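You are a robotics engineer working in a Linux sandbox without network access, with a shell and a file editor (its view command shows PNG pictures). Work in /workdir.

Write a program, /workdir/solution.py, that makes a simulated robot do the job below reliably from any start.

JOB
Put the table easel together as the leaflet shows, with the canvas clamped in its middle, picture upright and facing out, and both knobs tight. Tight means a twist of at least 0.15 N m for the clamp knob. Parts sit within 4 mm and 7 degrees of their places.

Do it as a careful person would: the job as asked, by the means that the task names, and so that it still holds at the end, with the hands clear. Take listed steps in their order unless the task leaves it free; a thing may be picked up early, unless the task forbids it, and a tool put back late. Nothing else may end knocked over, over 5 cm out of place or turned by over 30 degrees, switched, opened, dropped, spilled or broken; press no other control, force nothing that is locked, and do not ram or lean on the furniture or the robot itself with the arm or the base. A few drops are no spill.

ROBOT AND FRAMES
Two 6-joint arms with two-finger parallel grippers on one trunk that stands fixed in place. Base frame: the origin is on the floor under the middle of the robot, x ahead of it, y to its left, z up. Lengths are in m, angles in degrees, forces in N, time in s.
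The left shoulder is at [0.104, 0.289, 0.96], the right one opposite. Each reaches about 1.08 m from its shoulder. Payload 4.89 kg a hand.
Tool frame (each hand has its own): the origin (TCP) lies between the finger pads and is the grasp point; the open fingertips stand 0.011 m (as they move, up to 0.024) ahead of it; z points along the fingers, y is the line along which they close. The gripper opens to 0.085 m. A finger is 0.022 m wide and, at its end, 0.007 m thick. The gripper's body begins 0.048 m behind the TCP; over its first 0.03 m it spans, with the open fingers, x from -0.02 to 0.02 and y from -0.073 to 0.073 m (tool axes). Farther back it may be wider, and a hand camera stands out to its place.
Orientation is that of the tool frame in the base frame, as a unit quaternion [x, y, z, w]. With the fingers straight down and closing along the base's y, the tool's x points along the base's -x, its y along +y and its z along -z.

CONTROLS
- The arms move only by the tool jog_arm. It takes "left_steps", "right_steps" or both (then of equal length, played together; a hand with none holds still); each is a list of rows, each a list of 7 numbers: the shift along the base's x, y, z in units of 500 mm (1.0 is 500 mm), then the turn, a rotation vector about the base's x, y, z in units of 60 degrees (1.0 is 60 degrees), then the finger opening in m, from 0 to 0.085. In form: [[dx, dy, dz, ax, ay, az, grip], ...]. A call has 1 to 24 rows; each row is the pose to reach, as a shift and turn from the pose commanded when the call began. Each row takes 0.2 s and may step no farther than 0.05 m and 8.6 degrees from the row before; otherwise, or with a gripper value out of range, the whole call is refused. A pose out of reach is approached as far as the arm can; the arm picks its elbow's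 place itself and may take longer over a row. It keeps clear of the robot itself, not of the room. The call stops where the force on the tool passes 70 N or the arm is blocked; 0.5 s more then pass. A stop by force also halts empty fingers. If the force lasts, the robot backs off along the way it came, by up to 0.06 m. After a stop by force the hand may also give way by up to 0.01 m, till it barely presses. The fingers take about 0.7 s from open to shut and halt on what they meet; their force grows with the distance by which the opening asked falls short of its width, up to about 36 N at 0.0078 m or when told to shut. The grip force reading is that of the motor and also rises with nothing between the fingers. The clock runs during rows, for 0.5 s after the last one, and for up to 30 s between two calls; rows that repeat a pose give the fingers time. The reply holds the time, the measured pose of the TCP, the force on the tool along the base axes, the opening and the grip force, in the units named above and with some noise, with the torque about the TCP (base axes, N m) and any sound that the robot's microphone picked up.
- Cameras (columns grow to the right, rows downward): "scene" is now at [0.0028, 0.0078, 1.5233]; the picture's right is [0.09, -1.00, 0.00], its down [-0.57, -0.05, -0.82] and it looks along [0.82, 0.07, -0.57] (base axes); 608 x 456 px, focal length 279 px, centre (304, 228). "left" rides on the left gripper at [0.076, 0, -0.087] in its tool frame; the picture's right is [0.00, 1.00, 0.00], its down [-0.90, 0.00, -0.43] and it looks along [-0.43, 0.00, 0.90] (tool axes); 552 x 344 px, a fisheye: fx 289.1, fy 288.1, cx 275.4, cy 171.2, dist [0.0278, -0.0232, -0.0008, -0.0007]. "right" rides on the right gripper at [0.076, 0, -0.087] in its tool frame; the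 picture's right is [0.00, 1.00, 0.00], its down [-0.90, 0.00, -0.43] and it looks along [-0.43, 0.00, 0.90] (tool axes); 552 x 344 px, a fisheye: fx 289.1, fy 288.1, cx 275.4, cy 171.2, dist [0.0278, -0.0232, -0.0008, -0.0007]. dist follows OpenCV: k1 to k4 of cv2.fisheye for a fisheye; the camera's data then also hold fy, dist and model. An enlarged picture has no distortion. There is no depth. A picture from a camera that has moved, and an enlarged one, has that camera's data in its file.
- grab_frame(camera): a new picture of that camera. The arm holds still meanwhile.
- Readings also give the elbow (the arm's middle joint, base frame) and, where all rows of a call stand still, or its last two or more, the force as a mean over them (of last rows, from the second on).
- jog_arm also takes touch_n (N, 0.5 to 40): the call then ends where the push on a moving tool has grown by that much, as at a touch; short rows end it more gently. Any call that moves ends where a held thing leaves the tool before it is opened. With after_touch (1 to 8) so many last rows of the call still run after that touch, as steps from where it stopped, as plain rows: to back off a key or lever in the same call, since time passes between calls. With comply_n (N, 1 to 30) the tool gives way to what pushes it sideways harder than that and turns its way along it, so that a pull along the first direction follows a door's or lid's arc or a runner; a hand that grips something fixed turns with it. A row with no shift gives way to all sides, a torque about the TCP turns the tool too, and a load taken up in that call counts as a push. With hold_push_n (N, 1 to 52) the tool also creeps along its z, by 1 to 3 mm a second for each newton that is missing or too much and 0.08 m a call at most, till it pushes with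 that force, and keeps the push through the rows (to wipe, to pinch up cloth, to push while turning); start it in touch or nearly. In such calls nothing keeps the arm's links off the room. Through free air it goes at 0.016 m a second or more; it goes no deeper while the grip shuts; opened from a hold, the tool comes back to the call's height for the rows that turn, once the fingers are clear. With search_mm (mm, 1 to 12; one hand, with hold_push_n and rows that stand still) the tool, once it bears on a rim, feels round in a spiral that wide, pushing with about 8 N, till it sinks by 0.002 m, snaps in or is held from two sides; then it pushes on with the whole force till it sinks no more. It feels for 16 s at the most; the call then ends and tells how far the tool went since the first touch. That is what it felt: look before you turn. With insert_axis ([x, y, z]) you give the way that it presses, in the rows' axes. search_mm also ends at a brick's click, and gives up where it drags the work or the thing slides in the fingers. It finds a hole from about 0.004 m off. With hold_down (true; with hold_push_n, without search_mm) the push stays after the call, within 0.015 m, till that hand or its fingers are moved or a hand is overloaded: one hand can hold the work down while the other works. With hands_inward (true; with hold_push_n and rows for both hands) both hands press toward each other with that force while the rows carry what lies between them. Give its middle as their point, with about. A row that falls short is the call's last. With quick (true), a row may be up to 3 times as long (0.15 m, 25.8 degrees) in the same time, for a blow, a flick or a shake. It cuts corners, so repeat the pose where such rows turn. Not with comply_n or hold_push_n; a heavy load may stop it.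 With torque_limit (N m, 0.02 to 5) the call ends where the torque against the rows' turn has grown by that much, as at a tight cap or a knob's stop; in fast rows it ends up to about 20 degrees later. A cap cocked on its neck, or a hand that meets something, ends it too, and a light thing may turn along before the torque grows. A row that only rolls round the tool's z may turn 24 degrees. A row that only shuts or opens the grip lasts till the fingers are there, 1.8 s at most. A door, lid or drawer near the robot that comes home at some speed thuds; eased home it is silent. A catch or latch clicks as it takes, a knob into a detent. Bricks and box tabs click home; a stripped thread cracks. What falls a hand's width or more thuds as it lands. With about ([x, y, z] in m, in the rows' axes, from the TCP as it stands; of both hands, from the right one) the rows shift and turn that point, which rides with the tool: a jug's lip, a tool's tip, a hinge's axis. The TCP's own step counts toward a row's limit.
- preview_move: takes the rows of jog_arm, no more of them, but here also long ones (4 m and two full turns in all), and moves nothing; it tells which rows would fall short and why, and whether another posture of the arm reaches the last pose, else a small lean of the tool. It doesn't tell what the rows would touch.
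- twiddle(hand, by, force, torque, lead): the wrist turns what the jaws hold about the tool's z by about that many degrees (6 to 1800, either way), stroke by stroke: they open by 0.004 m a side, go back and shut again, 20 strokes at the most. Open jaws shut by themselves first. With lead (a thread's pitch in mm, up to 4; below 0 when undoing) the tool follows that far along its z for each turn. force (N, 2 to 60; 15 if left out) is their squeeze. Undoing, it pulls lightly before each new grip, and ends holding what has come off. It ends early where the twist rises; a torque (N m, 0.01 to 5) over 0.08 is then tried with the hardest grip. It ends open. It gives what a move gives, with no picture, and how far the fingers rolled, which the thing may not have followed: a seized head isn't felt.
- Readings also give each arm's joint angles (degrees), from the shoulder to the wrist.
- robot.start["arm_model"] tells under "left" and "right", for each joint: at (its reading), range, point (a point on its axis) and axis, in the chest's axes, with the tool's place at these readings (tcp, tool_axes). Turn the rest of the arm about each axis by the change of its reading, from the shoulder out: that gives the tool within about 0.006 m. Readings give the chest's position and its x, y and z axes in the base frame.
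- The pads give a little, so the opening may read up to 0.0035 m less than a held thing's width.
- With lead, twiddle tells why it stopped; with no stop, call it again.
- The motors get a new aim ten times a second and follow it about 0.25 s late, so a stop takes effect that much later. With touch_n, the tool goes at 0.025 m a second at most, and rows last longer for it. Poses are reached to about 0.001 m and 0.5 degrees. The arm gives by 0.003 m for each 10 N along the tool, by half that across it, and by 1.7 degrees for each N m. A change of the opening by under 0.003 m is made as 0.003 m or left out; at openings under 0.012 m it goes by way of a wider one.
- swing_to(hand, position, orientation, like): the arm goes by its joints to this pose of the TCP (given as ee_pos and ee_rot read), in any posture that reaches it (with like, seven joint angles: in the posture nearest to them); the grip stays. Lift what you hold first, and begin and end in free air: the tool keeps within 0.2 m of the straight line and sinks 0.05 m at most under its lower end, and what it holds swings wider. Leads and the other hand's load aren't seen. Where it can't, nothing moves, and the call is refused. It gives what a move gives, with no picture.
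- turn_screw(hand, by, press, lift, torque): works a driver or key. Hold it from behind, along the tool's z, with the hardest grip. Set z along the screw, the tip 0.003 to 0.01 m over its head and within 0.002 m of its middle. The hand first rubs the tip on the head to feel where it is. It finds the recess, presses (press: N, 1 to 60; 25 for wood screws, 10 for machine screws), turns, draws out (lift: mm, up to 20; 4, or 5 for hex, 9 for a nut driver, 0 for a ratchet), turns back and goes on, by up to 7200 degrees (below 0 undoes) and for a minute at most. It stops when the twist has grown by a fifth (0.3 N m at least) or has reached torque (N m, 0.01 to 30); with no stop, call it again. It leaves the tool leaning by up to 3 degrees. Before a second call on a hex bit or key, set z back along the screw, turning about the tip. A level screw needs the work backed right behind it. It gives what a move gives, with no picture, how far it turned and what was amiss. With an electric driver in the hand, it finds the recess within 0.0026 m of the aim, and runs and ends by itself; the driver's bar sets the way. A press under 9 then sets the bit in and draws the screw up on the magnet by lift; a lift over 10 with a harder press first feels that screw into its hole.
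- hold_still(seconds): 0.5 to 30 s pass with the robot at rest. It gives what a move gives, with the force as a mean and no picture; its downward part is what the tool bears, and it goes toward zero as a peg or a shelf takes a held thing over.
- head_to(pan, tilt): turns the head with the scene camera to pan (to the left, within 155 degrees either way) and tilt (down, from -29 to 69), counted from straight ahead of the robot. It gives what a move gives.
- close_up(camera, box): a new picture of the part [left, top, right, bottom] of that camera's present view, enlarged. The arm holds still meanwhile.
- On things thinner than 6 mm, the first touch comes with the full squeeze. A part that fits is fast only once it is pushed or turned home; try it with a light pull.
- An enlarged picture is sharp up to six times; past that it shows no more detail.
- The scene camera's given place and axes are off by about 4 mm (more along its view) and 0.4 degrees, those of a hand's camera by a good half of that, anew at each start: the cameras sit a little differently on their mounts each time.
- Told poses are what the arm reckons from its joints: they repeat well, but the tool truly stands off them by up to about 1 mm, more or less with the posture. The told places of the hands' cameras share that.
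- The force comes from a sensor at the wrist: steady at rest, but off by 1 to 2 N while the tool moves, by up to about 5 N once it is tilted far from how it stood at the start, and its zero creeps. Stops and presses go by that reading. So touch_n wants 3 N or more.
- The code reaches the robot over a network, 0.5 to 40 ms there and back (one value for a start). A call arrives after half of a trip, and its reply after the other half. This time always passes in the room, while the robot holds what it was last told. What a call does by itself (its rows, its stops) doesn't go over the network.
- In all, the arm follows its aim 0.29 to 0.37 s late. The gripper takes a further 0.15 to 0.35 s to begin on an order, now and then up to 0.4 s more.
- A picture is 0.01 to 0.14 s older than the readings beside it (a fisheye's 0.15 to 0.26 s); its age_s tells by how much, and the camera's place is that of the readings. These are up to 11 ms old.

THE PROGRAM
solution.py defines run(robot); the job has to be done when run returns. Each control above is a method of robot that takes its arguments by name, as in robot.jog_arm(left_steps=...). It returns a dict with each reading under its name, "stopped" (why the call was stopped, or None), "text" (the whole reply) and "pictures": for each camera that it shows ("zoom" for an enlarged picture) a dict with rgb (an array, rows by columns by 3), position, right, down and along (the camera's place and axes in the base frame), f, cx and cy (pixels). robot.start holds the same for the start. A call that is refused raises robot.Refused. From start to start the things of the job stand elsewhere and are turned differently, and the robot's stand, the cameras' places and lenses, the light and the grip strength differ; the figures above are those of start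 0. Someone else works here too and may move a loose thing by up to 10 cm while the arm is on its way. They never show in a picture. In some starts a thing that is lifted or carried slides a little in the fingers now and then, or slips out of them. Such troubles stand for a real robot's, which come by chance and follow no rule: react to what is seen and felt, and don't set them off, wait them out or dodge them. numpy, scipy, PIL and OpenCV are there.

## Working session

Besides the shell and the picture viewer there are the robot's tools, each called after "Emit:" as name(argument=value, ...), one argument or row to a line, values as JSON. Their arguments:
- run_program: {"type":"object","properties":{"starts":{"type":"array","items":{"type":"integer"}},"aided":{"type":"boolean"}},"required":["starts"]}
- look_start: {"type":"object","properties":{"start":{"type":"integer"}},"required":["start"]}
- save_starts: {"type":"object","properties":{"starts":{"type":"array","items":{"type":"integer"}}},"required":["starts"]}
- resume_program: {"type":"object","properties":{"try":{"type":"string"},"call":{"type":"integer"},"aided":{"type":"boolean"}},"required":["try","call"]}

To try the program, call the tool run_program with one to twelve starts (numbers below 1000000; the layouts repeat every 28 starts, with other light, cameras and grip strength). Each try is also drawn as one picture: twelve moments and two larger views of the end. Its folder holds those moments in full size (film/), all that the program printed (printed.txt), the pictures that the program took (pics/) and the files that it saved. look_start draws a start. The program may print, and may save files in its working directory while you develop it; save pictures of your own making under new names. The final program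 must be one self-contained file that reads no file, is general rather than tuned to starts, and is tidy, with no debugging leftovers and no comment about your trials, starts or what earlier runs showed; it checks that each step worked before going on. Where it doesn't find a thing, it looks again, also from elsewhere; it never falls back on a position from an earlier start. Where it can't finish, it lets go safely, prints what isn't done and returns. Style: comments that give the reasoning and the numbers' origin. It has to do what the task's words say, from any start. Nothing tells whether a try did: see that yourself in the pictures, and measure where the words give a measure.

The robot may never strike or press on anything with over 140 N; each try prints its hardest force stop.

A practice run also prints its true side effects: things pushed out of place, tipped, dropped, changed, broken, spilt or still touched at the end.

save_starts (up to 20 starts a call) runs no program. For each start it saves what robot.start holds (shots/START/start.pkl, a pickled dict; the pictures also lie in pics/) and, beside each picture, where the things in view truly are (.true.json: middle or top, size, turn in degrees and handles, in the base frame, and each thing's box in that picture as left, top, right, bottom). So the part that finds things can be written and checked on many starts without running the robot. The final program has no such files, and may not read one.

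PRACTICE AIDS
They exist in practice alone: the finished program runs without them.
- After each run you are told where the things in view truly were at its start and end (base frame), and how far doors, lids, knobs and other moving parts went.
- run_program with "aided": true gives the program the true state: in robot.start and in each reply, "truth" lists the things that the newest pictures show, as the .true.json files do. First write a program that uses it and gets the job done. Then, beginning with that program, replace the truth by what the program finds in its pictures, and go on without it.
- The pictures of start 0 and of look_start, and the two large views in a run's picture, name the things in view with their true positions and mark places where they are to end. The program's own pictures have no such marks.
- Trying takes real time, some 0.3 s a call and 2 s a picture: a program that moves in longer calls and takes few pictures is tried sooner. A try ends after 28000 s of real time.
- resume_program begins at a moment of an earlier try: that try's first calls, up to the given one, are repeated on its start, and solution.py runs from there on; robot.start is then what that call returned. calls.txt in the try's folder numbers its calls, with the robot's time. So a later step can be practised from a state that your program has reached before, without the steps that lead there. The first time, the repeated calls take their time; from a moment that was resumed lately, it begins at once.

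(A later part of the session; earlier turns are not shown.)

```bash
cd /workdir/dev; wc -l s*.py; cat s6x_find.py; cat t13.py
```

```text
    83 s0_head.py
   145 s1_shape.py
   175 s2_parts.py
    96 s3_arm.py
   271 s4_vision.py
   309 s5_rig.py
   105 s6_survey.py
   272 s6x_find.py
   478 s7_handle.py
   590 s8_easel.py
  2478 solution_035.py
  5002 total
# ---------------------------------------------------------------------------
# Finding a part that may lie anywhere on the table, on any side. Knobs and cup
# mirror their surroundings, so this too goes by edges and not by colour.
# ---------------------------------------------------------------------------

SIDES = Rotation.random(150, random_state=0).apply(Z)       # directions to see a part from
CELL = 3 * MM


@functools.lru_cache(maxsize=None)
def outlines(kind):
    """For each of the SIDES, 40 visible edge points, spread over the part, and their tangents."""
    size, result = kind.size, []
    for eye in kind.middle + 0.5 * SIDES:
        points, tangents = kind.shape.edges(eye)
        shown = kind.shape.entry(eye, points) == 1
        points, tangents = points[shown], tangents[shown]
        features = np.hstack([points / np.sqrt(size * size.max()), 0.2 * np.abs(tangents)])
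        apart, chosen = np.full(len(points), np.inf), [0]
        while len(chosen) < 40:
            apart = np.minimum(apart, ((features - features[chosen[-1]]) ** 2).sum(1))
            chosen.append(apart.argmax())
        result.append((points[chosen], tangents[chosen]))
    return np.array(result, np.float32)


class Clues:
    """The edges in a view that no known thing accounts for."""

    def __init__(self, view, world):
        self.view, eye = view, view.place[:3, 3]
        dx, dy = (cv2.Sobel(view.tones, cv2.CV_32F, *order, scale=0.25) for order in ((1, 0), (0, 1)))
        xx, yy, xy = (dx * dx).sum(2), (dy * dy).sum(2), (dx * dy).sum(2)
        across, change = 0.5 * np.arctan2(2 * xy, xx - yy), np.sqrt(xx + yy)
        # Less its own surroundings, the change no longer shows the soft edges of shadows.
        sharp = np.clip(100 * (change - cv2.blur(change, (7, 7))) / (view.grain + 0.04), 0, 3e4)
        edges = cv2.Canny(np.int16(sharp * np.cos(across)), np.int16(sharp * np.sin(across)),
                          60, 150, L2gradient=True)
        for thing in world:
            points = thing.edges(eye)[0]
            for pixel in view.project(points[view.shows(points, world)])[0]:
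                cv2.circle(edges, np.int32(pixel + 0.5), 2, 0, -1)
        self.edges = edges
        # For eight directions of edge: how many pixels it is to the nearest one.
        self.distance = np.array([
            cv2.distanceTransform(np.uint8((edges == 0) | (np.abs(np.cos(across - along)) > 0.42)),
                                  cv2.DIST_L2, 3) for along in np.arange(8) * np.pi / 8])
        # How deep the view is clear, for every fourth pixel.
        pixels = np.mgrid[:view.size[1]:4, :view.size[0]:4][::-1].transpose(1, 2, 0) + 2
        rays = np.dstack([(pixels - view.centre) / view.focal, np.ones(pixels.shape[:2])])
        rays = rays.reshape(-1, 3) @ view.place[:3, :3].T
        depth = 2 * np.min([thing.entry(eye, eye + 2 * rays) for thing in world], axis=0)
        depth[balls_hide(view.robot_balls, eye, eye + rays * depth[:, None])] = 0
        self.depth = depth.reshape(pixels.shape[:2])

    def pixels(self, local):
        """Columns and rows of points in the camera's frame, and whether they are in sight."""
        depth = np.maximum(local[..., 2], 0.01)
        columns, rows = (np.int32(local[..., k] / depth * self.view.focal + self.view.centre[k] + 0.5)
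                         for k in (0, 1))
        inside = (columns > 0) & (rows > 0) & (columns < self.view.size[0]) & (rows < self.view.size[1])
        columns, rows = columns * inside, rows * inside
        return columns, rows, inside & (depth < self.depth[rows // 4, columns // 4] + 0.008)

    def busyness(self, spots, radius):
        """How many edges there are round these spots, from 0 to 1; NaN where they are hidden."""
        local = apply(inv(self.view.place), spots)
        columns, rows, shown = self.pixels(local)
        if not shown.any():
            return np.full(len(spots), np.nan)
        width = 1 + int(2 * radius * self.view.focal / np.median(local[shown, 2]))
        density = cv2.blur(np.float32(self.edges > 0), (width, width)) * width / 3
        return np.where(shown, np.minimum(density[rows, columns], 1), np.nan)

    def match(self, kind, places, blur):
        """For each place: how many of the outline's points meet an edge, and how many show."""
        into = np.float32(inv(self.view.place) @ places)
        toward = -((into[:, :3, 3] + into[:, :3, :3] @ kind.middle)[:, None] @ into[:, :3, :3])[:, 0]
        turned = outlines(kind)[(toward @ SIDES.T).argmax(1)] @ into[:, None, :3, :3].swapaxes(2, 3)
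        local, run = turned[:, 0] + into[:, None, :3, 3], turned[:, 1]
        columns, rows, shown = self.pixels(local)
        run = run[..., :2] * local[..., 2:] - local[..., :2] * run[..., 2:]
        direction = np.int32(np.arctan2(run[..., 1], run[..., 0]) * 8 / np.pi + 8.5) % 8
        miss = self.distance[direction, rows, columns] * local[..., 2] / self.view.focal
        return (shown / (1 + (miss / blur) ** 2)).sum(1), shown.sum(1)


class Ground:
    """The heights of the table and of what is known to lie on it, in the board's frame."""

    def __init__(self, board, world):
        xs, ys = (np.arange(low * MM, high * MM, CELL) for low, high in AREA)
        self.board, self.corner = board, np.array([xs[0], ys[0]])
        self.spots = np.array(list(itertools.product(xs, ys, (0,))))
        tops, bottoms = (apply(board, self.spots + z * Z) for z in (0.07, -0.03))
        share = np.ones(len(tops))
        for thing in world:
            low, high = thing.corners().min(0) - CELL, thing.corners().max(0) + CELL
            over = ((tops > low) & (tops < high))[:, :2].all(1)
            share[over] = np.minimum(share[over], thing.entry(tops[over], bottoms[over]))
        heights = np.float32(0.07 - 0.1 * np.maximum(share, 0)).reshape(len(xs), len(ys))
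        self.heights = cv2.erode(heights, np.ones((2, 2), np.uint8))
        self.spots[:, 2] = self.heights.ravel()

    def lay(self, kind, spots, spins):
        """The places of parts that are so turned and let down with their middles over the spots."""
        axes = spins.as_matrix()
        points = kind.shape.points[::1 + len(kind.shape.points) // 80] - kind.middle
        points = np.float32(points) @ np.float32(axes).swapaxes(1, 2)
        cells = np.int32((points[..., :2] + (spots - self.corner)[:, None]) / CELL + 1)
        cells = np.clip(cells, 0, np.array(self.heights.shape) - 1)
        heights = (self.heights[cells[..., 0], cells[..., 1]] - points[..., 2]).max(1)
        places = np.tile(np.eye(4), (len(spots), 1, 1))
        places[:, :3, :3] = axes
        places[:, :3, 3] = np.column_stack([spots, heights]) - axes @ kind.middle
        return self.board @ places


def lying_spins(kind, count):
    """Ways for a part to lie: on a broad side sooner than on a narrow one, and mostly level."""
    sides = Rotation.from_euler("xy", [(0, 90), (90, 0), (0, 0), (0, -90), (-90, 0), (180, 0)], True)
    odds = np.tile(kind.size ** -2.0, 2)
    tilts = RANDOM.normal(size=(count, 3)) * RANDOM.choice((0, 0.1, 0.35), (count, 1))
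    return (Rotation.from_rotvec(RANDOM.uniform(0, 2 * np.pi, (count, 1)) * Z)
            * Rotation.from_rotvec(tilts) * sides[RANDOM.choice(6, count, p=odds / odds.sum())])


def likely_places(kind, clues, ground):
    """Scatters the part where there are edges to account for, and improves the best throws."""
    size = kind.size
    spots = apply(ground.board, ground.spots + size.min() / 2 * Z)
    busy = np.array([clue.busyness(spots, 0.65 * np.median(size)) for clue in clues])
    odds = (np.nansum(busy, axis=0) / (np.isfinite(busy).sum(0) + 0.3)) ** 4 + 1e-9
    count = 8000 if kind.round else 32000
    spots = ground.spots[RANDOM.choice(len(spots), count, p=odds / odds.sum()), :2]
    spins = lying_spins(kind, count)

    def scores(spots, spins, blur):
        result = []
        for first in range(0, len(spots), 4000):
            places = ground.lay(kind, spots[first:first + 4000], spins[first:first + 4000])
            met, shown = np.sum([clue.match(kind, places, blur) for clue in clues], axis=0)
            # Nothing lies higher than on a holder, whatever the canvas's picture may look like.
            heights = places[:, 2, :3] @ kind.middle + places[:, 2, 3] - BOARD_HEIGHT
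            aloft = heights - size.max() / 2 > 0.03
            result.append((met - 0.2 * shown) / np.sqrt(shown + 40) - 9 * aloft)
        return np.concatenate(result)

    best = np.argsort(-scores(spots, spins, 4 * MM))
    for blur, kept in zip(np.geomspace(4 * MM, 0.8 * MM, 12), np.geomspace(300, 30, 12).astype(int)):
        tries = 3000 // kept
        parents = np.repeat(best[:kept], tries)
        steps = RANDOM.normal(size=(len(parents), 5)) * RANDOM.uniform(0, 2 * blur, (len(parents), 1))
        steps[::tries] = 0
        spots = spots[parents] + steps[:, :2]
        spins = spins[parents] * Rotation.from_rotvec(
            steps[:, 2:] * 2 / np.sqrt(size @ size - size ** 2))
        family = scores(spots, spins, blur).reshape(kept, tries)
        best = (family.argmax(1) + np.arange(kept) * tries)[np.argsort(-family.max(1))]
    return ground.lay(kind, spots[best], spins[best])


def flips(kind):
    """No turn, and the half turns that leave a part's outline much the same but change the part."""
    axes = (X,) if len(kind.twins) > 1 else (X, Y, Z)
    return [np.eye(4), *(pose(kind.middle) @ turn(axis, 180) @ pose(-kind.middle) for axis in axes)]


def best_fit(views, part, world, places, mm):
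    """Fits the part from each of these places and keeps the best. Returns its support."""
    reach, results = np.linalg.norm(part.kind.size) / 2, []
    for place in places:
        part.place = place
        fit(views, [part], world, [Doubt([part], mm, min(8, np.degrees(mm * MM / reach)))])
        share, count = support(views, [part], world)
        # A third of any edge points meet something by chance; only the rest are evidence.
        results.append(((share - 0.35) * count, share * count / (count + 10), part.place))
    _, share, part.place = max(results, key=lambda result: result[0])
    return share


def spot_in(rig, kind, views):
    """Where the views show a part of this kind that isn't known yet, or None."""
    part, world = Thing(kind), rig.seen()
    clues = [Clues(view, world) for view in views]
    places = []
    for place in likely_places(kind, clues, Ground(rig.board.place, world)):
        if all(np.abs(apply(place, kind.middle) - apply(other, kind.middle)).max() > 6 * MM
               or angle(place[:3, 2], other[:3, 2]) > 20 for other in places):
            places.append(place)
    share = best_fit(views, part, [*world, part], places[:3], 2)
    met, shown = np.sum([clue.match(kind, part.place[None], MM) for clue in clues], axis=0)[:, 0]
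    return part.place if share > 0.4 and met > 0.3 * shown + 3 else None


def hand_for(rig, spot):
    """The hand that is nearer to a spot. The other one is parked."""
    hand = "left" if apply(inv(rig.board.place), spot)[1] > -0.1 else "right"
    rig.park(OTHER[hand])
    return hand


def look_round(rig, spot, reach, bearing=0):
    """Pictures of a spot from two sides."""
    hand, views = hand_for(rig, spot), []
    for side in (1, -1):
        with contextlib.suppress(Short):
            direction = apply(turn(Z, bearing), (0.3, 0.55 * side, -1))
            views.append(rig.look_over(hand, spot, reach, direction))
    return views


def rests(rig, part):
    """Whether the part bears on table or kit and is sunk in nothing, as far as a fit tells."""
    points = apply(part.place, part.kind.shape.points)
    kit = Solids([(thing.kind.shape, thing.place) for thing in rig.seen()
                  if thing not in (part, rig.room)])
    return abs(min(kit.clearance(np.column_stack([points, np.zeros(len(points))])),
                   (points - rig.board.place[:3, 3])[:, 2].min() - TABLE * MM)) < 5 * MM


def confirm(rig, part, guess, expected):
    """Sets the part's place if close views bear the guess out, and tells whether they do.

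    A part that wasn't expected there may also lie on another side, and must rest on something.
    """
    kind, results = part.kind, []
    views = look_round(rig, apply(guess, kind.middle), kind.size.max() / 2 / MM + 20)
    part.place = guess
    # Some of a part's edges are faint, so a right fit has a support of only 0.7 to 0.9.
    for mm in (2, 5, 8):
        share = best_fit(views, part, rig.seen(), [guess], mm)
        if not expected or gap(part.place, guess)[1] > 20:
            share = best_fit(views, part, rig.seen(), [part.place @ flip for flip in flips(kind)], 2)
        if share > 0.6 and (expected or rests(rig, part)):
            results.append((share, part.place))
            if share > 0.75:
                break
    if not results:
        part.place = None
        return False
    part.place = part.rested = max(results, key=lambda result: result[0])[1]
    return True


def tour(rig, start):
    """Pictures of one patch of the table after another, the nearest to start first."""
    patches = itertools.product((-0.06, 0.16), (-0.36, -0.12, 0.1, 0.32), (0,))
    stops = apply(rig.board.place, list(patches))
    start = np.r_[start[:2], stops[0, 2]]
    for bearing in (0, 70):
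        for stop in [start, *sorted(stops, key=lambda stop: np.linalg.norm(stop - start))]:
            yield look_round(rig, stop, 150, bearing) + [rig.snap("scene", cube(stop, (150, 150, 25)))]


def locate(rig, part, guess=None, views=()):
    """Finds a part: at the guess or in the given views, else on a tour of the table."""
    part.place, rig.searching = None, True
    try:
        if guess is not None and confirm(rig, part, guess, True):
            return
        # Without a guess the tour begins behind the canvas, where the least has been seen.
        start = (apply(rig.board.place, (0.16, -0.26, 0)) if guess is None
                 else apply(guess, part.kind.middle))
        for views in itertools.chain([views] if views else [], tour(rig, start)):
            guess = spot_in(rig, part.kind, views)
            if guess is not None and confirm(rig, part, guess, False):
                return
        raise Setback(f"the {part.kind.name} wasn't found")
    finally:
        rig.searching = False

_confirm=confirm; _lr=look_round; _last=[None]
def look_round(*a):
    _last[0]=_lr(*a); return _last[0]
def confirm(rig,part,guess,expected):
    r=_confirm(rig,part,guess,expected); views=_last[0]
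    if r:
        sh,n=support(views,[part],rig.seen()); world=[t for t in rig.seen() if t is not part]
        met,shown=np.sum([Clues(v,world).match(part.kind,part.place[None],MM) for v in views],axis=0)[:,0]
        log('CONFIRM',part.kind.name,'ghost' if getattr(part,'ghost',0) else 'real',round(sh,2),n,'met',round(met,1),shown,apply(inv(rig.board.place),part.middle()).round(3)*1000,'room',round(1000*ROOM.solids.clearance(np.r_[apply(inv(rig.board.place),part.middle()),0][None]),1))
        record(rig,'ghost' if getattr(part,'ghost',0) else 'real',views,rig.things.index(part))
    else: log('no',part.kind.name,apply(inv(rig.board.place),apply(guess,part.kind.middle)).round(3)*1000)
    return r and not getattr(part,'ghost',0) or setattr(part,'place',None)
_im=is_mouth
def is_mouth(view,end,world):
    r=_im(view,end,world); log('is_mouth',r,round(angle(view.place[:3,3]-end[:3,3],end[:3,2])),view.tag); return r
def run(robot):
    rig=Rig(robot); survey(rig)
    by=apply(inv(rig.board.place),rig.things[-3].middle()) if rig.things[-3].place is not None else np.ones(3)
    if robot.start['truth'] and MODE(rig)=='ghost':
        for kind in (KNOB,CUP,PEG):
            g=Thing(kind); g.ghost=1; rig.things.append(g)
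            with contextlib.suppress(Setback): locate(rig,g)
            rig.things.remove(g)
    else:
        global find_mouth
        fm=find_mouth; n=[0]
        def find_mouth(rig,cup):
            fm(rig,cup); n[0]+=1
            if n[0]==1: cup.place=cup.rested=cup.place@flips(CUP)[1]; log('SABOTAGE')
        u=usable; globals()['usable']=lambda *a:{'left':[Grasp(CANVAS.pinches[0],np.eye(4))]}
        seat=list(seats(rig))[-1]; globals()['usable']=u
        _print=print; globals()['print']=log
        put_in(rig,seat); clear_away(rig)
def MODE(rig): return 'ghost' if rig.board.place[1,3]>0.125 else 'cup'
```

```bash
cd /workdir/dev; cat s8_easel.py
```

```text
# ---------------------------------------------------------------------------
# Putting the parts in their places
# ---------------------------------------------------------------------------

ATTEMPTS = 11           # at one step


class Seat:
    """Where a part belongs. It gets there along its own z axis, from above.

    place: gives the part's pose when it is home; mates: the things that it meets on its way;
    rim: how far above home (mm) it first can catch on them; looks: the heights at which it is
    lined up by sight; spots: the points of it (mm) that those pictures are to show, seen about
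    along sight; slant: how far it keeps to the front for each mm above the rim; push: the force
    (N) that the easel bears on the way in.
    """

    ways = list(itertools.product(SIDE, (0, 180)))      # hands, and their rolls on the grasps

    def __init__(self, part, place, mates, grasps, rim, looks, spots, sight, push=8, slant=0,
                 offset=np.eye(4)):
        self.part, self.place, self.mates, self.grasps = part, place, mates, grasps
        self.rim, self.looks, self.spots, self.sight = rim, looks, np.array(spots) * MM, sight
        self.push, self.slant, self.offset = push, slant, offset

    def at(self, height):
        return self.place() @ self.offset @ shift(-self.slant * max(0, height - self.rim - 3), 0, height)

    def height(self):
        """How far the part is above home, in mm."""
        return (inv(self.at(0)) @ self.part.place)[2, 3] / MM

    def is_over(self):
        """Whether the part is on or near its way in."""
        return gap(self.part.place, self.at(self.height()))[0] < 15 * MM and self.height() > -8

    def is_home(self):
        """Whether the part is well within the 4 mm and 7 degrees that the job allows."""
        off = min((inv(self.place()) @ self.part.place @ twin for twin in self.part.kind.twins),
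                  key=lambda off: gap(off, np.eye(4))[1])
        middle = self.part.kind.middle
        degrees = angle(off[:3, 2], Z) if self.part.kind.round else gap(off, np.eye(4))[1]
        return np.linalg.norm(apply(off, middle) - middle) < 3 * MM and degrees < 5

    def fill(self, rig):
        bring(rig, self)
        lower(rig, self)
        hand = self.part.hand
        let_go(rig, self.part)
        look_at_seat(rig, self, hand)
        if not self.is_home():
            raise Setback(f"the {self.part.kind.name} didn't stay in its place")


class Recess(Seat):
    """The cup's seat. The cup's outline is the same either way up, so a fit doesn't tell that."""

    def fill(self, rig):
        if not self.part.hand:
            find_mouth(rig, self.part)
        super().fill(rig)
        find_mouth(rig, self.part)
        if self.part.place[2, 2] < 0:
            raise Setback("the cup is upside down")


def usable(rig, seat):
    """For each hand the grasps with which it can bring the part home and leave it."""
    solids, wanted = rig.solids(but=[seat.part]), {hand: [] for hand in SIDE}
    for (hand, roll), grasp in itertools.product(seat.ways, seat.grasps):
        tool = grasp.tool @ turn(Z, roll)
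        tools = np.array([seat.at(0) @ tool, seat.at(0) @ tool @ shift(z=-40),
                          seat.at(seat.rim) @ tool, seat.at(seat.looks[0] + 12) @ tool])
        joints = solve_arm(hand, tools)
        if np.isnan(joints).any():
            continue
        fingers = padded(hand_balls(grasp.pinch.width + LET_GO), 0.035)
        finger_room = min(solids.clearance(placed_balls(T, fingers)) for T in tools)
        arm_room = min(solids.clearance(arm_at(hand, q)[1]) for q in joints)
        if finger_room > 0 and arm_room > 2 * MM:
            cost = grasp.cost + strain(joints).max() + max(0, 1 - arm_room / (20 * MM))
            wanted[hand] += map(Grasp(grasp.pinch, tool, cost).turned, seat.part.kind.twins)
    return {hand: sorted(grasps, key=lambda grasp: grasp.cost) for hand, grasps in wanted.items()}


def turn_to_suit(rig, part, wanted):
    """Of the turns that leave the held part the same, takes the one its grasp was chosen for."""
    best = min(wanted, key=lambda grasp: gap(grasp.tool, part.grasp.tool)[1] + 5 * grasp.cost)
    part.grasp = part.grasp.turned(inv(best.twin))
    part.place = rig.tool(part.hand) @ inv(part.grasp.tool)


def square_up(rig, but=()):
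    """Takes the fitted parts to be just in their seats."""
    for thing in rig.easel:
        if thing.seat and thing not in but:
            thing.place = thing.seat.place()


def play_of(rig, part):
    """How far a part of the easel may be from where it would be with everything square."""
    if part.kind is BASE:                   # it has about 1 mm of play in its cleats
        return Doubt(rig.easel, (0.7, 0.7, 0.1), (0.05, 0.05, 0.5))
    if part.kind is UPRIGHT:                # 0.2 mm of play each way in a socket 40 mm deep
        return Doubt([part], 0.4, (0.45, 0.45, 0.8), part.place @ shift(z=SOCKET_DEPTH / 2))
    return Doubt([part], (1.5, 1.5, 0.7), 0.7)


def views_of(rig, hand, points):
    """Pictures by the other hand, this one and the head, and the doubts of their cameras."""
    views = [rig.snap(camera, points) for camera in (OTHER[hand], hand, "scene")]
    return views, [camera_doubt(view) for view in views]


def look_at_joint(rig, seat):
    """Finds the held part and its mates in the same pictures, so that camera errors cancel."""
    part = seat.part
    views, doubts = views_of(rig, part.hand, np.vstack(
        [cube(spot, 22) for height in (seat.rim, seat.height())
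         for spot in apply(seat.at(height), seat.spots)]))
    square_up(rig)
    share = see_held(rig, part, views, seat.mates, [play_of(rig, mate) for mate in seat.mates] + doubts)
    square_up(rig, seat.mates)
    if share < 0.5:
        raise Setback(f"the {part.kind.name} isn't seen in the fingers")


def carry(rig, part, place, pace=4, **options):
    """Moves a held part straight to a pose, allowing for how the tool stands off its aim."""
    return rig.line(part.hand, place @ inv(part.place) @ rig.aim[part.hand], pace, **options)


def line_up(rig, seat):
    part, hand = seat.part, seat.part.hand
    above = seat.at(seat.looks[0] + 12) @ part.grasp.tool
    make_way(rig, hand, above)
    rig.travel(hand, above)
    for height in seat.looks:
        if carry(rig, part, seat.at(height), touch_n=6):
            raise Setback(f"the {part.kind.name} met something on its way")
        if height == seat.looks[0]:
            spots = np.vstack([apply(seat.at(h), seat.spots) for h in (seat.rim + 1, height)])
            home = solve_arm(hand, seat.at(0) @ part.grasp.tool)
            sight = np.array(seat.sight) * (1, SIDE[hand], 1)
            rig.watch(OTHER[hand], spots, sight, avoid=rig.body(hand, home))
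        for _ in range(3):
            look_at_joint(rig, seat)
            distance, degrees = gap(part.place, seat.at(height))
            carry(rig, part, seat.at(height))
            if distance < 4 * MM and degrees < 3:
                break


def feel_in(rig, seat):
    """From the rim, lets the hand feel round for the way in."""
    hand = seat.part.hand
    rig.play(hand, [rig.aim[hand]] * 4, hold_push_n=seat.push, search_mm=3,
             insert_axis=(-seat.at(0)[:3, 2]).tolist())
    rig.aim[hand] = rig.tool(hand)


def grope(rig, seat):
    """From the rim, tries spot after spot with a light touch, each time the likeliest one left.

    That is for where the hand's own search, which pushes with 8 N, would tip the easel.
    """
    part, spots = seat.part, np.mgrid[-3:3.1:0.2, -3:3.1:0.2].reshape(2, -1).T
    odds, aim = (1 + (spots ** 2).sum(1)) ** -2.0, np.zeros(2)
    for _ in range(10):
        tried = apply(inv(seat.at(0)) @ part.place, seat.spots[0])[:2] / MM
        # The chamfers draw a part in from about 0.7 mm off.
        odds *= 1 - 0.95 * np.exp(-(np.linalg.norm(spots - tried, axis=1) / 0.7) ** 4)
        # The joints' friction makes the part land beside its aim, much the same each time.
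        aim = spots[odds.argmax()] - np.clip(tried - aim, -1, 1)
        carry(rig, part, seat.at(seat.rim + 2) @ shift(*aim), rest=1)
        slide(rig, seat, 7, 0.7, 3.5)
        if seat.height() < seat.rim - 3:
            return


def lower(rig, seat):
    part = seat.part
    carry(rig, part, seat.at(seat.rim + 3), 3, touch_n=4, rest=1)
    if slide(rig, seat, min(8, seat.height() - 1), 0.7, 3.5) and seat.height() > seat.rim - 3:
        (feel_in if seat.push >= 8 else grope)(rig, seat)
        if seat.height() > seat.rim - 3:
            raise Setback(f"the {part.kind.name} didn't go in")
    if seat.height() > 6:
        slide(rig, seat, seat.height() - 4, 5 if seat.push >= 8 else 1.5, seat.push)
    slide(rig, seat, seat.height() + 4, 0.7, min(5, seat.push))
    if abs(seat.height()) > 3:
        raise Setback(f"the {part.kind.name} isn't home")


def slide(rig, seat, mm, pace, force):
    hand = seat.part.hand
    return rig.line(hand, moved(rig.aim[hand], -seat.at(0)[:3, 2] * mm * MM), pace, touch_n=force)


def look_at_seat(rig, seat, hand):
    """Finds how a part sits once the hand has left it."""
    part, things = seat.part, [*seat.mates, seat.part]
    views, doubts = views_of(rig, hand, np.vstack(
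        [cube(spot, 30) for spot in apply(seat.place(), [*seat.spots, part.kind.middle])]))
    square_up(rig)
    part.place = seat.place()
    fit(views, things, rig.seen(), [play_of(rig, thing) for thing in things] + doubts)
    if support(views, [part], rig.seen())[0] < 0.5:
        raise Setback(f"the {part.kind.name} isn't seen in its place")


def find_easel(rig):
    """Makes sure that the easel stands as it did, or else finds how it stands now."""
    square_up(rig)
    base, before = rig.easel[0], rig.easel[0].place
    corners = np.vstack([thing.corners() for thing in rig.easel])
    views = [rig.snap("scene", np.vstack([corners - 0.04, corners + 0.04]))]

    def fit_from(place, mm, degrees):
        base.place = place
        square_up(rig)
        fit(views, rig.easel, rig.seen(),
            [Doubt(rig.easel, (mm, mm, mm / 5), (degrees / 5, degrees / 5, degrees), place)])
        return support(views, rig.easel, rig.seen())[0], base.place

    share, place = fit_from(before, 1.5, 1)
    if share > 0.55 and gap(place, before)[0] < 2.5 * MM and gap(place, before)[1] < 1.5:
        base.place = before
    else:
        fits = [fit_from(before @ turn(Z, yaw), 8, 4) for yaw in (0, -8, 8, -16, 16)]
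        base.place = place = max(fits, key=lambda result: result[0])[1]
        square_up(rig)
        views += look_round(rig, apply(place @ BLOCK, (0, 0, 0)), 110)
        if fit_from(place, 2, 1.5)[0] < 0.55:
            base.place = before
    square_up(rig)


def take_stock(rig, seat, start_over):
    """After a setback: backs the part out if it is still held, and else finds out where it is."""
    part = seat.part
    with contextlib.suppress(Setback):
        rig.rest(1.5)                       # fingers that have lost their part need time to shut
    if part.hand:
        if seat.is_over() and seat.height() < seat.looks[0]:
            slide(rig, seat, seat.height() - seat.looks[0], 3, 8)
        if not start_over or part.kind is CANVAS:       # laid flat, the canvas can't be taken again
            return
        set_down(rig, part)
    if part.place is not None:
        part.place = seat.place() if seat.is_over() and seat.height() < seat.rim else part.rested
    clear_away(rig)
    find_easel(rig)
    guess = part.place
    locate(rig, part, guess)
    if guess is not None and gap(guess, part.place)[0] > 10 * MM:
        # Whatever lay along its way may have been pushed aside.
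        trail = np.vstack([placed_balls(between(guess, part.place, share), part.kind.balls)
                           for share in np.linspace(0, 1, 6)])
        for other in [thing for thing in rig.things if thing is not part and thing not in rig.easel]:
            if (other.place is not None
                    and other.kind.solids.clearance(placed_balls(inv(other.place), trail)) < 3 * MM):
                with contextlib.suppress(Setback):      # it is looked for again when it is due
                    locate(rig, other, other.place)


def clear_away(rig):
    for hand in SIDE:
        if not rig.opening[hand]:
            open_and_leave(rig, hand)
        rig.park(hand)


def bring(rig, seat):
    """Brings the part from wherever it is to just over its seat."""
    square_up(rig)
    wanted = usable(rig, seat)
    fetch(rig, seat.part, wanted)
    turn_to_suit(rig, seat.part, wanted[seat.part.hand])
    line_up(rig, seat)


def put_in(rig, seat):
    """Does one step of the leaflet, afresh after each setback."""
    part = seat.part
    for attempt in range(ATTEMPTS):
        try:
            rig.whim = 0.4 * max(0, attempt - 1)
            if attempt or part.place is None:
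                take_stock(rig, seat, start_over=attempt in (4, 8))
            if part.hand or not seat.is_home():
                seat.fill(rig)
            part.seat = seat
            rig.easel.append(part)
            return
        except Setback as setback:
            print(f"Setback: {setback}.")
    raise Setback(f"the {part.kind.name} couldn't be put in")


# ---------------------------------------------------------------------------
# The knobs. No arm reaches over the studs, so the wrist can't roll them on: the
# hand comes from the front and swings about the stud, stroke by stroke.
# ---------------------------------------------------------------------------

THREAD_START = 6.8      # so far over the rail (mm) a knob that is slipped on meets the thread
THREAD_TURNS = 6        # from there to the rail
PITCH = 1               # mm
# The sensor tells a twist to about 0.05 N m. Once a knob bears, its twist grows by 0.011 N m a
# degree. Twice the 0.15 N m asked allows for the sensor, and is yet well under the 0.6 N m at
# which the pads slip round the knob and may wrench the easel out of its cleats.
TIGHT = 0.3
SHORTEST_STROKE, LAST_STROKES = 60, 240     # degrees; over the last ones the twist is watched
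# Whenever a hand is at work on the easel, the pegs creep out under the ledge, by up to 0.4 mm
# a stroke. They are pressed home after each of these rounds of strokes, before they are 4 mm out.
ROUNDS = (4, 7, 7, 7, 7, 7, 7)


class Stud(Seat):
    """A knob's seat. Heights count from the start of the thread."""

    ways = [("left", 0)]        # that arm reaches farther round; from below, its camera sees the hole
    to_go, twists = 0, ()       # degrees that are left to turn; the twist at each stroke's end
    drift = 0                   # how fast the sensor's zero sinks as the hand swings, N m a degree

    def is_tight(self):
        """Pads that slip at less than TIGHT must show two thirds of it three times."""
        twists = np.array(self.twists)
        return (twists > TIGHT).any() or (twists > 2 / 3 * TIGHT).sum() >= 3

    def is_home(self):
        return self.is_tight() and super().is_home()

    def fill(self, rig):
        knob, hand = self.part, self.ways[0][0]
        if knob.hand or not self.is_over() or self.height() > self.rim - 3:
            bring(rig, self)
            rig.park(OTHER[hand])
            first = max(-55, sweep(rig, self, hand, knob.grasp.tool)[0])
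            lower(rig, self)
            # The first stroke is made while the hand still holds the knob square to the stud.
            swing(rig, hand, self.place(), first, first / 360 * PITCH)
            self.to_go, self.twists = THREAD_TURNS * 360 + first, ()
            let_go(rig, knob)
        for strokes in ROUNDS:
            if not self.is_tight():
                screw_down(rig, self, hand, strokes)
            if self.is_tight():
                break
            press_pegs(rig)
        look_at_seat(rig, self, hand)
        if not self.is_home():
            raise Setback("a knob didn't get tight on the rail")


def sweep(rig, seat, hand, tool):
    """Between which turns about the stud (degrees) the hand is free with this grasp."""
    square_up(rig, but=seat.mates[:1])      # the rail lies on that upright
    solids = rig.solids(but=[seat.part])
    balls = padded(hand_balls(KNOB.pinches[0].width + LET_GO), 0.07)    # a swinging wrist cuts corners

    def free(yaw):
        at = seat.place() @ shift(z=2) @ turn(Z, yaw) @ tool      # no corner is cut downward
        q, drawn_back = solve_arm(hand, np.array([at, at @ shift(z=-40)]))
        return (strain(q) < 0.6 and strain(drawn_back) < 1.5
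                and solids.clearance(placed_balls(at, balls)) > 0
                and solids.clearance(arm_at(hand, q)[1]) > 10 * MM)
    return [way * max(itertools.takewhile(lambda far: free(way * far), range(0, 95, 5)), default=0)
            for way in (-1, 1)]


def swing(rig, hand, axis, degrees, mm):
    """Turns the tool about the z axis of a pose while it moves so far along it."""
    shares = np.linspace(0, 1, int(abs(degrees) / 8.4) + 2)
    return rig.play(hand, [axis @ turn(Z, degrees * share) @ shift(z=mm * share) @ inv(axis)
                           @ rig.aim[hand] for share in [*shares[1:], 1]])


def height_on_stud(rig, seat, hand):
    """How far over the rail the knob is seen, in mm."""
    knob = seat.part
    view, things = rig.snap(hand, cube(knob.middle(), 35)), [*seat.mates, knob]
    before = view.place
    fit([view], things, rig.seen(),
        [Doubt([view], 1, 0.1), Doubt([knob], (0.3, 0.3, 1.5), (1, 1, 0.01), knob.place)])
    if support([view], things, rig.seen())[0] < 0.7 or gap(view.place, before)[0] > 4.5 * MM:
        raise Setback("the easel has moved under the hand")
    return (inv(seat.place()) @ knob.place)[2, 3] / MM


def stroke(rig, seat, hand, degrees):
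    """Takes the knob, turns it on by so much or till it is tight, and lets go. Returns the turn."""
    axis, opening, turned = seat.place(), rig.opening[hand], 0

    def twist_read():
        lever = (rig.tool(hand) - axis)[:3, 3]
        return (rig.reading[hand + "_ft_torque"] + np.cross(lever, rig.force(hand))) @ axis[:3, 2]

    zero = loaded = twist_read()
    rig.set_fingers(hand, 0)
    if abs(rig.width(hand) - KNOB.pinches[0].width) > 4 * MM:
        raise Setback("a knob isn't on its stud")
    while turned < degrees - 1 and loaded - zero + seat.drift * turned < 1.1 * TIGHT:
        step = min(degrees - turned, max(7.5, seat.to_go - LAST_STROKES))
        if swing(rig, hand, axis, -step, -np.clip(seat.to_go, 0, step) / 360 * PITCH):
            raise Setback("a knob slipped out of the fingers")
        turned, seat.to_go, loaded = turned + step, seat.to_go - step, twist_read()
    # The sensor's zero changes with the hand's pose, so it is read again at this one, unloaded.
    rig.set_fingers(hand, opening)
    seat.twists += (loaded - twist_read(),)
    seat.drift = max(0, zero - twist_read()) / max(turned, SHORTEST_STROKE)
    return turned


def screw_down(rig, seat, hand, strokes):
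    """Gives a knob that is on its stud so many strokes, or as many as make it tight."""
    knob, axis, yaw = seat.part, seat.place(), 0
    grasp, (low, high) = max(((grasp, sweep(rig, seat, hand, grasp.tool)) for grasp in seat.grasps),
                             key=lambda option: np.ptp(option[1]) - 50 * option[0].cost)
    if high - low < SHORTEST_STROKE / 2:
        raise Setback("there is no room to turn a knob")

    def reckoned():
        return axis @ shift(z=max(0, seat.to_go / 360 * PITCH))

    def swing_open(degrees):
        if swing(rig, hand, axis, degrees, 0):
            raise Setback("the open hand was stopped at a knob")

    knob.place = reckoned()
    rig.ready_fingers(hand, grasp.pinch.width + LET_GO)
    rig.travel(hand, knob.place @ grasp.tool @ shift(z=-40))
    rig.glide(hand, knob.place @ grasp.tool, 5)
    for _ in range(strokes):
        span = min(max(seat.to_go, SHORTEST_STROKE), high - low)
        start = np.clip(span / 2, low + span, high)
        swing_open(start - yaw)
        yaw = start - stroke(rig, seat, hand, span)
        if seat.is_tight():
            break
    swing_open(-yaw)
    knob.place = reckoned()
    rig.glide(hand, rig.aim[hand] @ shift(z=-40), 8)
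    # A thread may catch late, and pads may slip. One picture tells the height to about 1.5 mm.
    seat.to_go = max(seat.to_go, (height_on_stud(rig, seat, hand) - 1.6) / PITCH * 360)


def press_pegs(rig, hand="left"):
    """Pushes both pegs home with an edge of the shut fingertips, which pass under the ledge."""
    rig.ready_fingers(hand, 0)
    for peg in (thing for thing in rig.easel if thing.kind is PEG):
        clear, near, past = (peg.seat.place() @ frame((PEG_HEAD + out) * MM * Z, leaning(105), Y)
                             @ pose((11 * MM, 0, -fingertip(0))) for out in (30, 9, -6))
        make_way(rig, hand, clear)
        rig.travel(hand, clear)
        rig.glide(hand, near, 5, touch_n=5, rest=1)
        rig.line(hand, past, 0.7, touch_n=5)        # a peg slides at 2 N; over 6 N tips the easel
        rig.glide(hand, clear, 10)


def pegs_are_home(rig, hand="right"):
    """Looks at the pegs from the side, and at the base, which a knob's twist turns in its cleats."""
    square_up(rig)
    base, pegs = rig.easel[0], [thing for thing in rig.easel if thing.kind is PEG]
    heads = np.vstack([apply(peg.place, cube(PEG_HEAD / 2 * MM * Z, 6)) for peg in pegs])
    rig.park(OTHER[hand])
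    rig.watch(hand, heads, (0.4, 0.9, 0), (0.22, 0.27))
    views, doubts = views_of(rig, hand, cube(apply(base.place @ BLOCK, (0, 0, 0)), (50, 90, 60)))
    fit(views, [base, *pegs], rig.seen(),
        [Doubt(rig.easel, (1.5, 1.5, 0.1), (0.05, 0.05, 1.5)),
         *(Doubt([peg], (0.5, 0.5, 3), (0.7, 0.7, 0.01), peg.place) for peg in pegs), *doubts])
    return all(peg.seat.is_home() for peg in pegs) and support(views, pegs, rig.seen())[0] > 0.5


def settle_pegs(rig):
    for _ in range(4):
        with contextlib.suppress(Setback):
            press_pegs(rig)
            if pegs_are_home(rig):
                return
    raise Setback("the pegs have crept out and can't be pressed home")


# ---------------------------------------------------------------------------
# The job
# ---------------------------------------------------------------------------

def leaning(degrees, yaw=0):
    """The direction toward the easel's back, tipped down and then turned to the left."""
    return (turn(Z, yaw) @ turn(Y, degrees))[:3, 0]


def seats(rig):
    """The leaflet's steps 2 to 9. Its step 1, the base, lies ready between its cleats."""
    uprights, pegs, knobs = ([t for t in rig.things if t.kind is kind] for kind in (UPRIGHT, PEG, KNOB))
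    base, ledge, canvas, clamp, rail, cup = (next(t for t in rig.things if t.kind is kind)
                                             for kind in (BASE, LEDGE, CANVAS, CLAMP, RAIL, CUP))
    both = [(0, -SPAN, 0), (0, SPAN, 0)]

    def across(height):
        """Midway between the uprights, so high above their feet."""
        right, left = (upright.place @ shift(z=height) for upright in uprights)
        return frame((right + left)[:3, 3] / 2, (right + left)[:3, 2], (left - right)[:3, 3])

    def from_front(pinch, bite):
        """Grasps by a bar's thickness, in its middle."""
        spot = pinch.at[:3, 3] / MM - (pinch.size[0] / 2 / MM, 0, 0)
        return [grasp_at(pinch, spot, X, Z, bite)]

    for upright, y in zip(uprights, (-SPAN, SPAN)):
        yield Seat(upright, lambda y=y: base.place @ BLOCK @ shift(0, y, -SOCKET_DEPTH), [base],
                   [grasp_at(UPRIGHT.pinches[0], (0, 0, 115), leaning(lean), Y, 9, lean / 50)
                    for lean in (15, 25)],
                   SOCKET_DEPTH, [SOCKET_DEPTH + 13], [(0, 0, 0)], (0.6, 0.6, -0.55))
    for peg, upright in zip(pegs, uprights):
        yield Seat(peg, lambda upright=upright: upright.place @ shift(-7, 0, PEG_HOLE) @ ALONG_HOLE,
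                   [base, upright],
                   [grasp_at(PEG.pinches[0], (0, 0, 12), leaning(90 + lean), Y, 5, lean / 50)
                    for lean in (15, 25, 35)],
                   PEG_PIN, [PEG_PIN + 8], [(0, 0, -PEG_PIN), (0, 0, 0)], (0.45, 0.8, -0.4), push=3.5)
    ledge_height, from_side = PEG_HOLE + 7, (0.6, 0.75, -0.25)
    rim = UPRIGHT_LENGTH - ledge_height
    yield Seat(ledge, lambda: across(ledge_height), uprights, from_front(LEDGE.pinches[1], 16),
               rim, [rim + 36, rim + 11], both, from_side)
    # Beside an upright, 14 mm of the canvas are free for the fingers. Where the arms don't reach
    # that far back, the canvas is stood on the ledge more upright and settles back by itself.
    by_edge = [grasp_at(CANVAS.pinches[0], (0, 80 * side, z), leaning(lean, -90 * side), X, bite, cost)
               for side in (1, -1) for z, cost in ((65, 0), (40, 0.2))
               for lean, bite in ((20, 9), (35, 7), (50, 5))]
    for tilt in (0, 5, 10):
        seat = Seat(canvas, lambda: across(ledge_height + BAR) @ shift(-15.3), [ledge, *uprights],
                    by_edge, 7, [7 + 15], [(0, -80, 0), (0, 80, 0), (0, 0, 60)], (0.9, 0.3, -0.4),
                    slant=1, offset=shift(-8) @ turn(Y, -tilt) @ shift(8))
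        if any(grasp.cost < 0.6 for grasp in usable(rig, seat)["left"]):
            break
    yield seat
    clamp_height = ledge_height + BAR + CANVAS_HEIGHT
    rim = UPRIGHT_LENGTH - clamp_height
    yield Seat(clamp, lambda: across(clamp_height), uprights, from_front(CLAMP.pinches[1], 8),
               rim, [rim + 36, rim + 11], both, from_side)
    rim = STUD_END - UPRIGHT_LENGTH
    yield Seat(rail, lambda: across(UPRIGHT_LENGTH), uprights, from_front(RAIL.pinches[1], 18),
               rim, [rim + 10], both, from_side)
    rim -= RAIL_THICKNESS + THREAD_START
    on_rail = shift(z=UPRIGHT_LENGTH + RAIL_THICKNESS)
    for knob, upright in zip(knobs, uprights):
        yield Stud(knob, lambda upright=upright: upright.place @ on_rail, [upright, rail],
                   [grasp_at(KNOB.pinches[0], (0, 0, 16), leaning(lean), Y, 8, lean / 100)
                    for lean in (8, 20, 35)],
                   rim, [rim + 6], [(0, 0, 0)], (0.15, 1, 0), push=3, offset=shift(z=THREAD_START))
    yield Recess(cup, lambda: base.place @ CUP_RECESS @ shift(z=-RECESS_DEPTH), [base],
                 [grasp_at(CUP.pinches[0], (0, 0, 28), leaning(lean), Y, 8, (90 - lean) / 100)
                  for lean in (90, 70, 50, 35)],
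                 RECESS_DEPTH - 3, [RECESS_DEPTH + 12], [(0, 0, 0)], (0.5, 0.7, -0.5))


def survey(rig):
    """Finds the board, the parts in its holders and the four that lie loose."""
    for attempt in range(3):
        try:
            find_board(rig)
            views = calibrate(rig)
            break
        except Setback:
            if attempt == 2:
                raise
    for kind in (CLAMP, CUP, KNOB, KNOB):
        rig.things.append(Thing(kind))
        with contextlib.suppress(Setback):              # it is looked for again when it is due
            locate(rig, rig.things[-1], views=views)


def run(robot):
    rig = Rig(robot)
    try:
        survey(rig)
        for seat in seats(rig):
            put_in(rig, seat)
            if seat.part.kind in (RAIL, KNOB):
                settle_pegs(rig)
        print("The easel is put together, and both knobs are tight.")
    except (Setback, robot.Refused) as trouble:
        left = ", ".join(thing.kind.name for thing in rig.things if thing not in rig.easel)
        print(f"Not finished: {trouble}. Still to be fitted: {left or 'all parts'}.")
    with contextlib.suppress(Setback, robot.Refused):
        for thing in rig.things:
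            if thing.hand:
                set_down(rig, thing)
        if rig.things:
            clear_away(rig)
```

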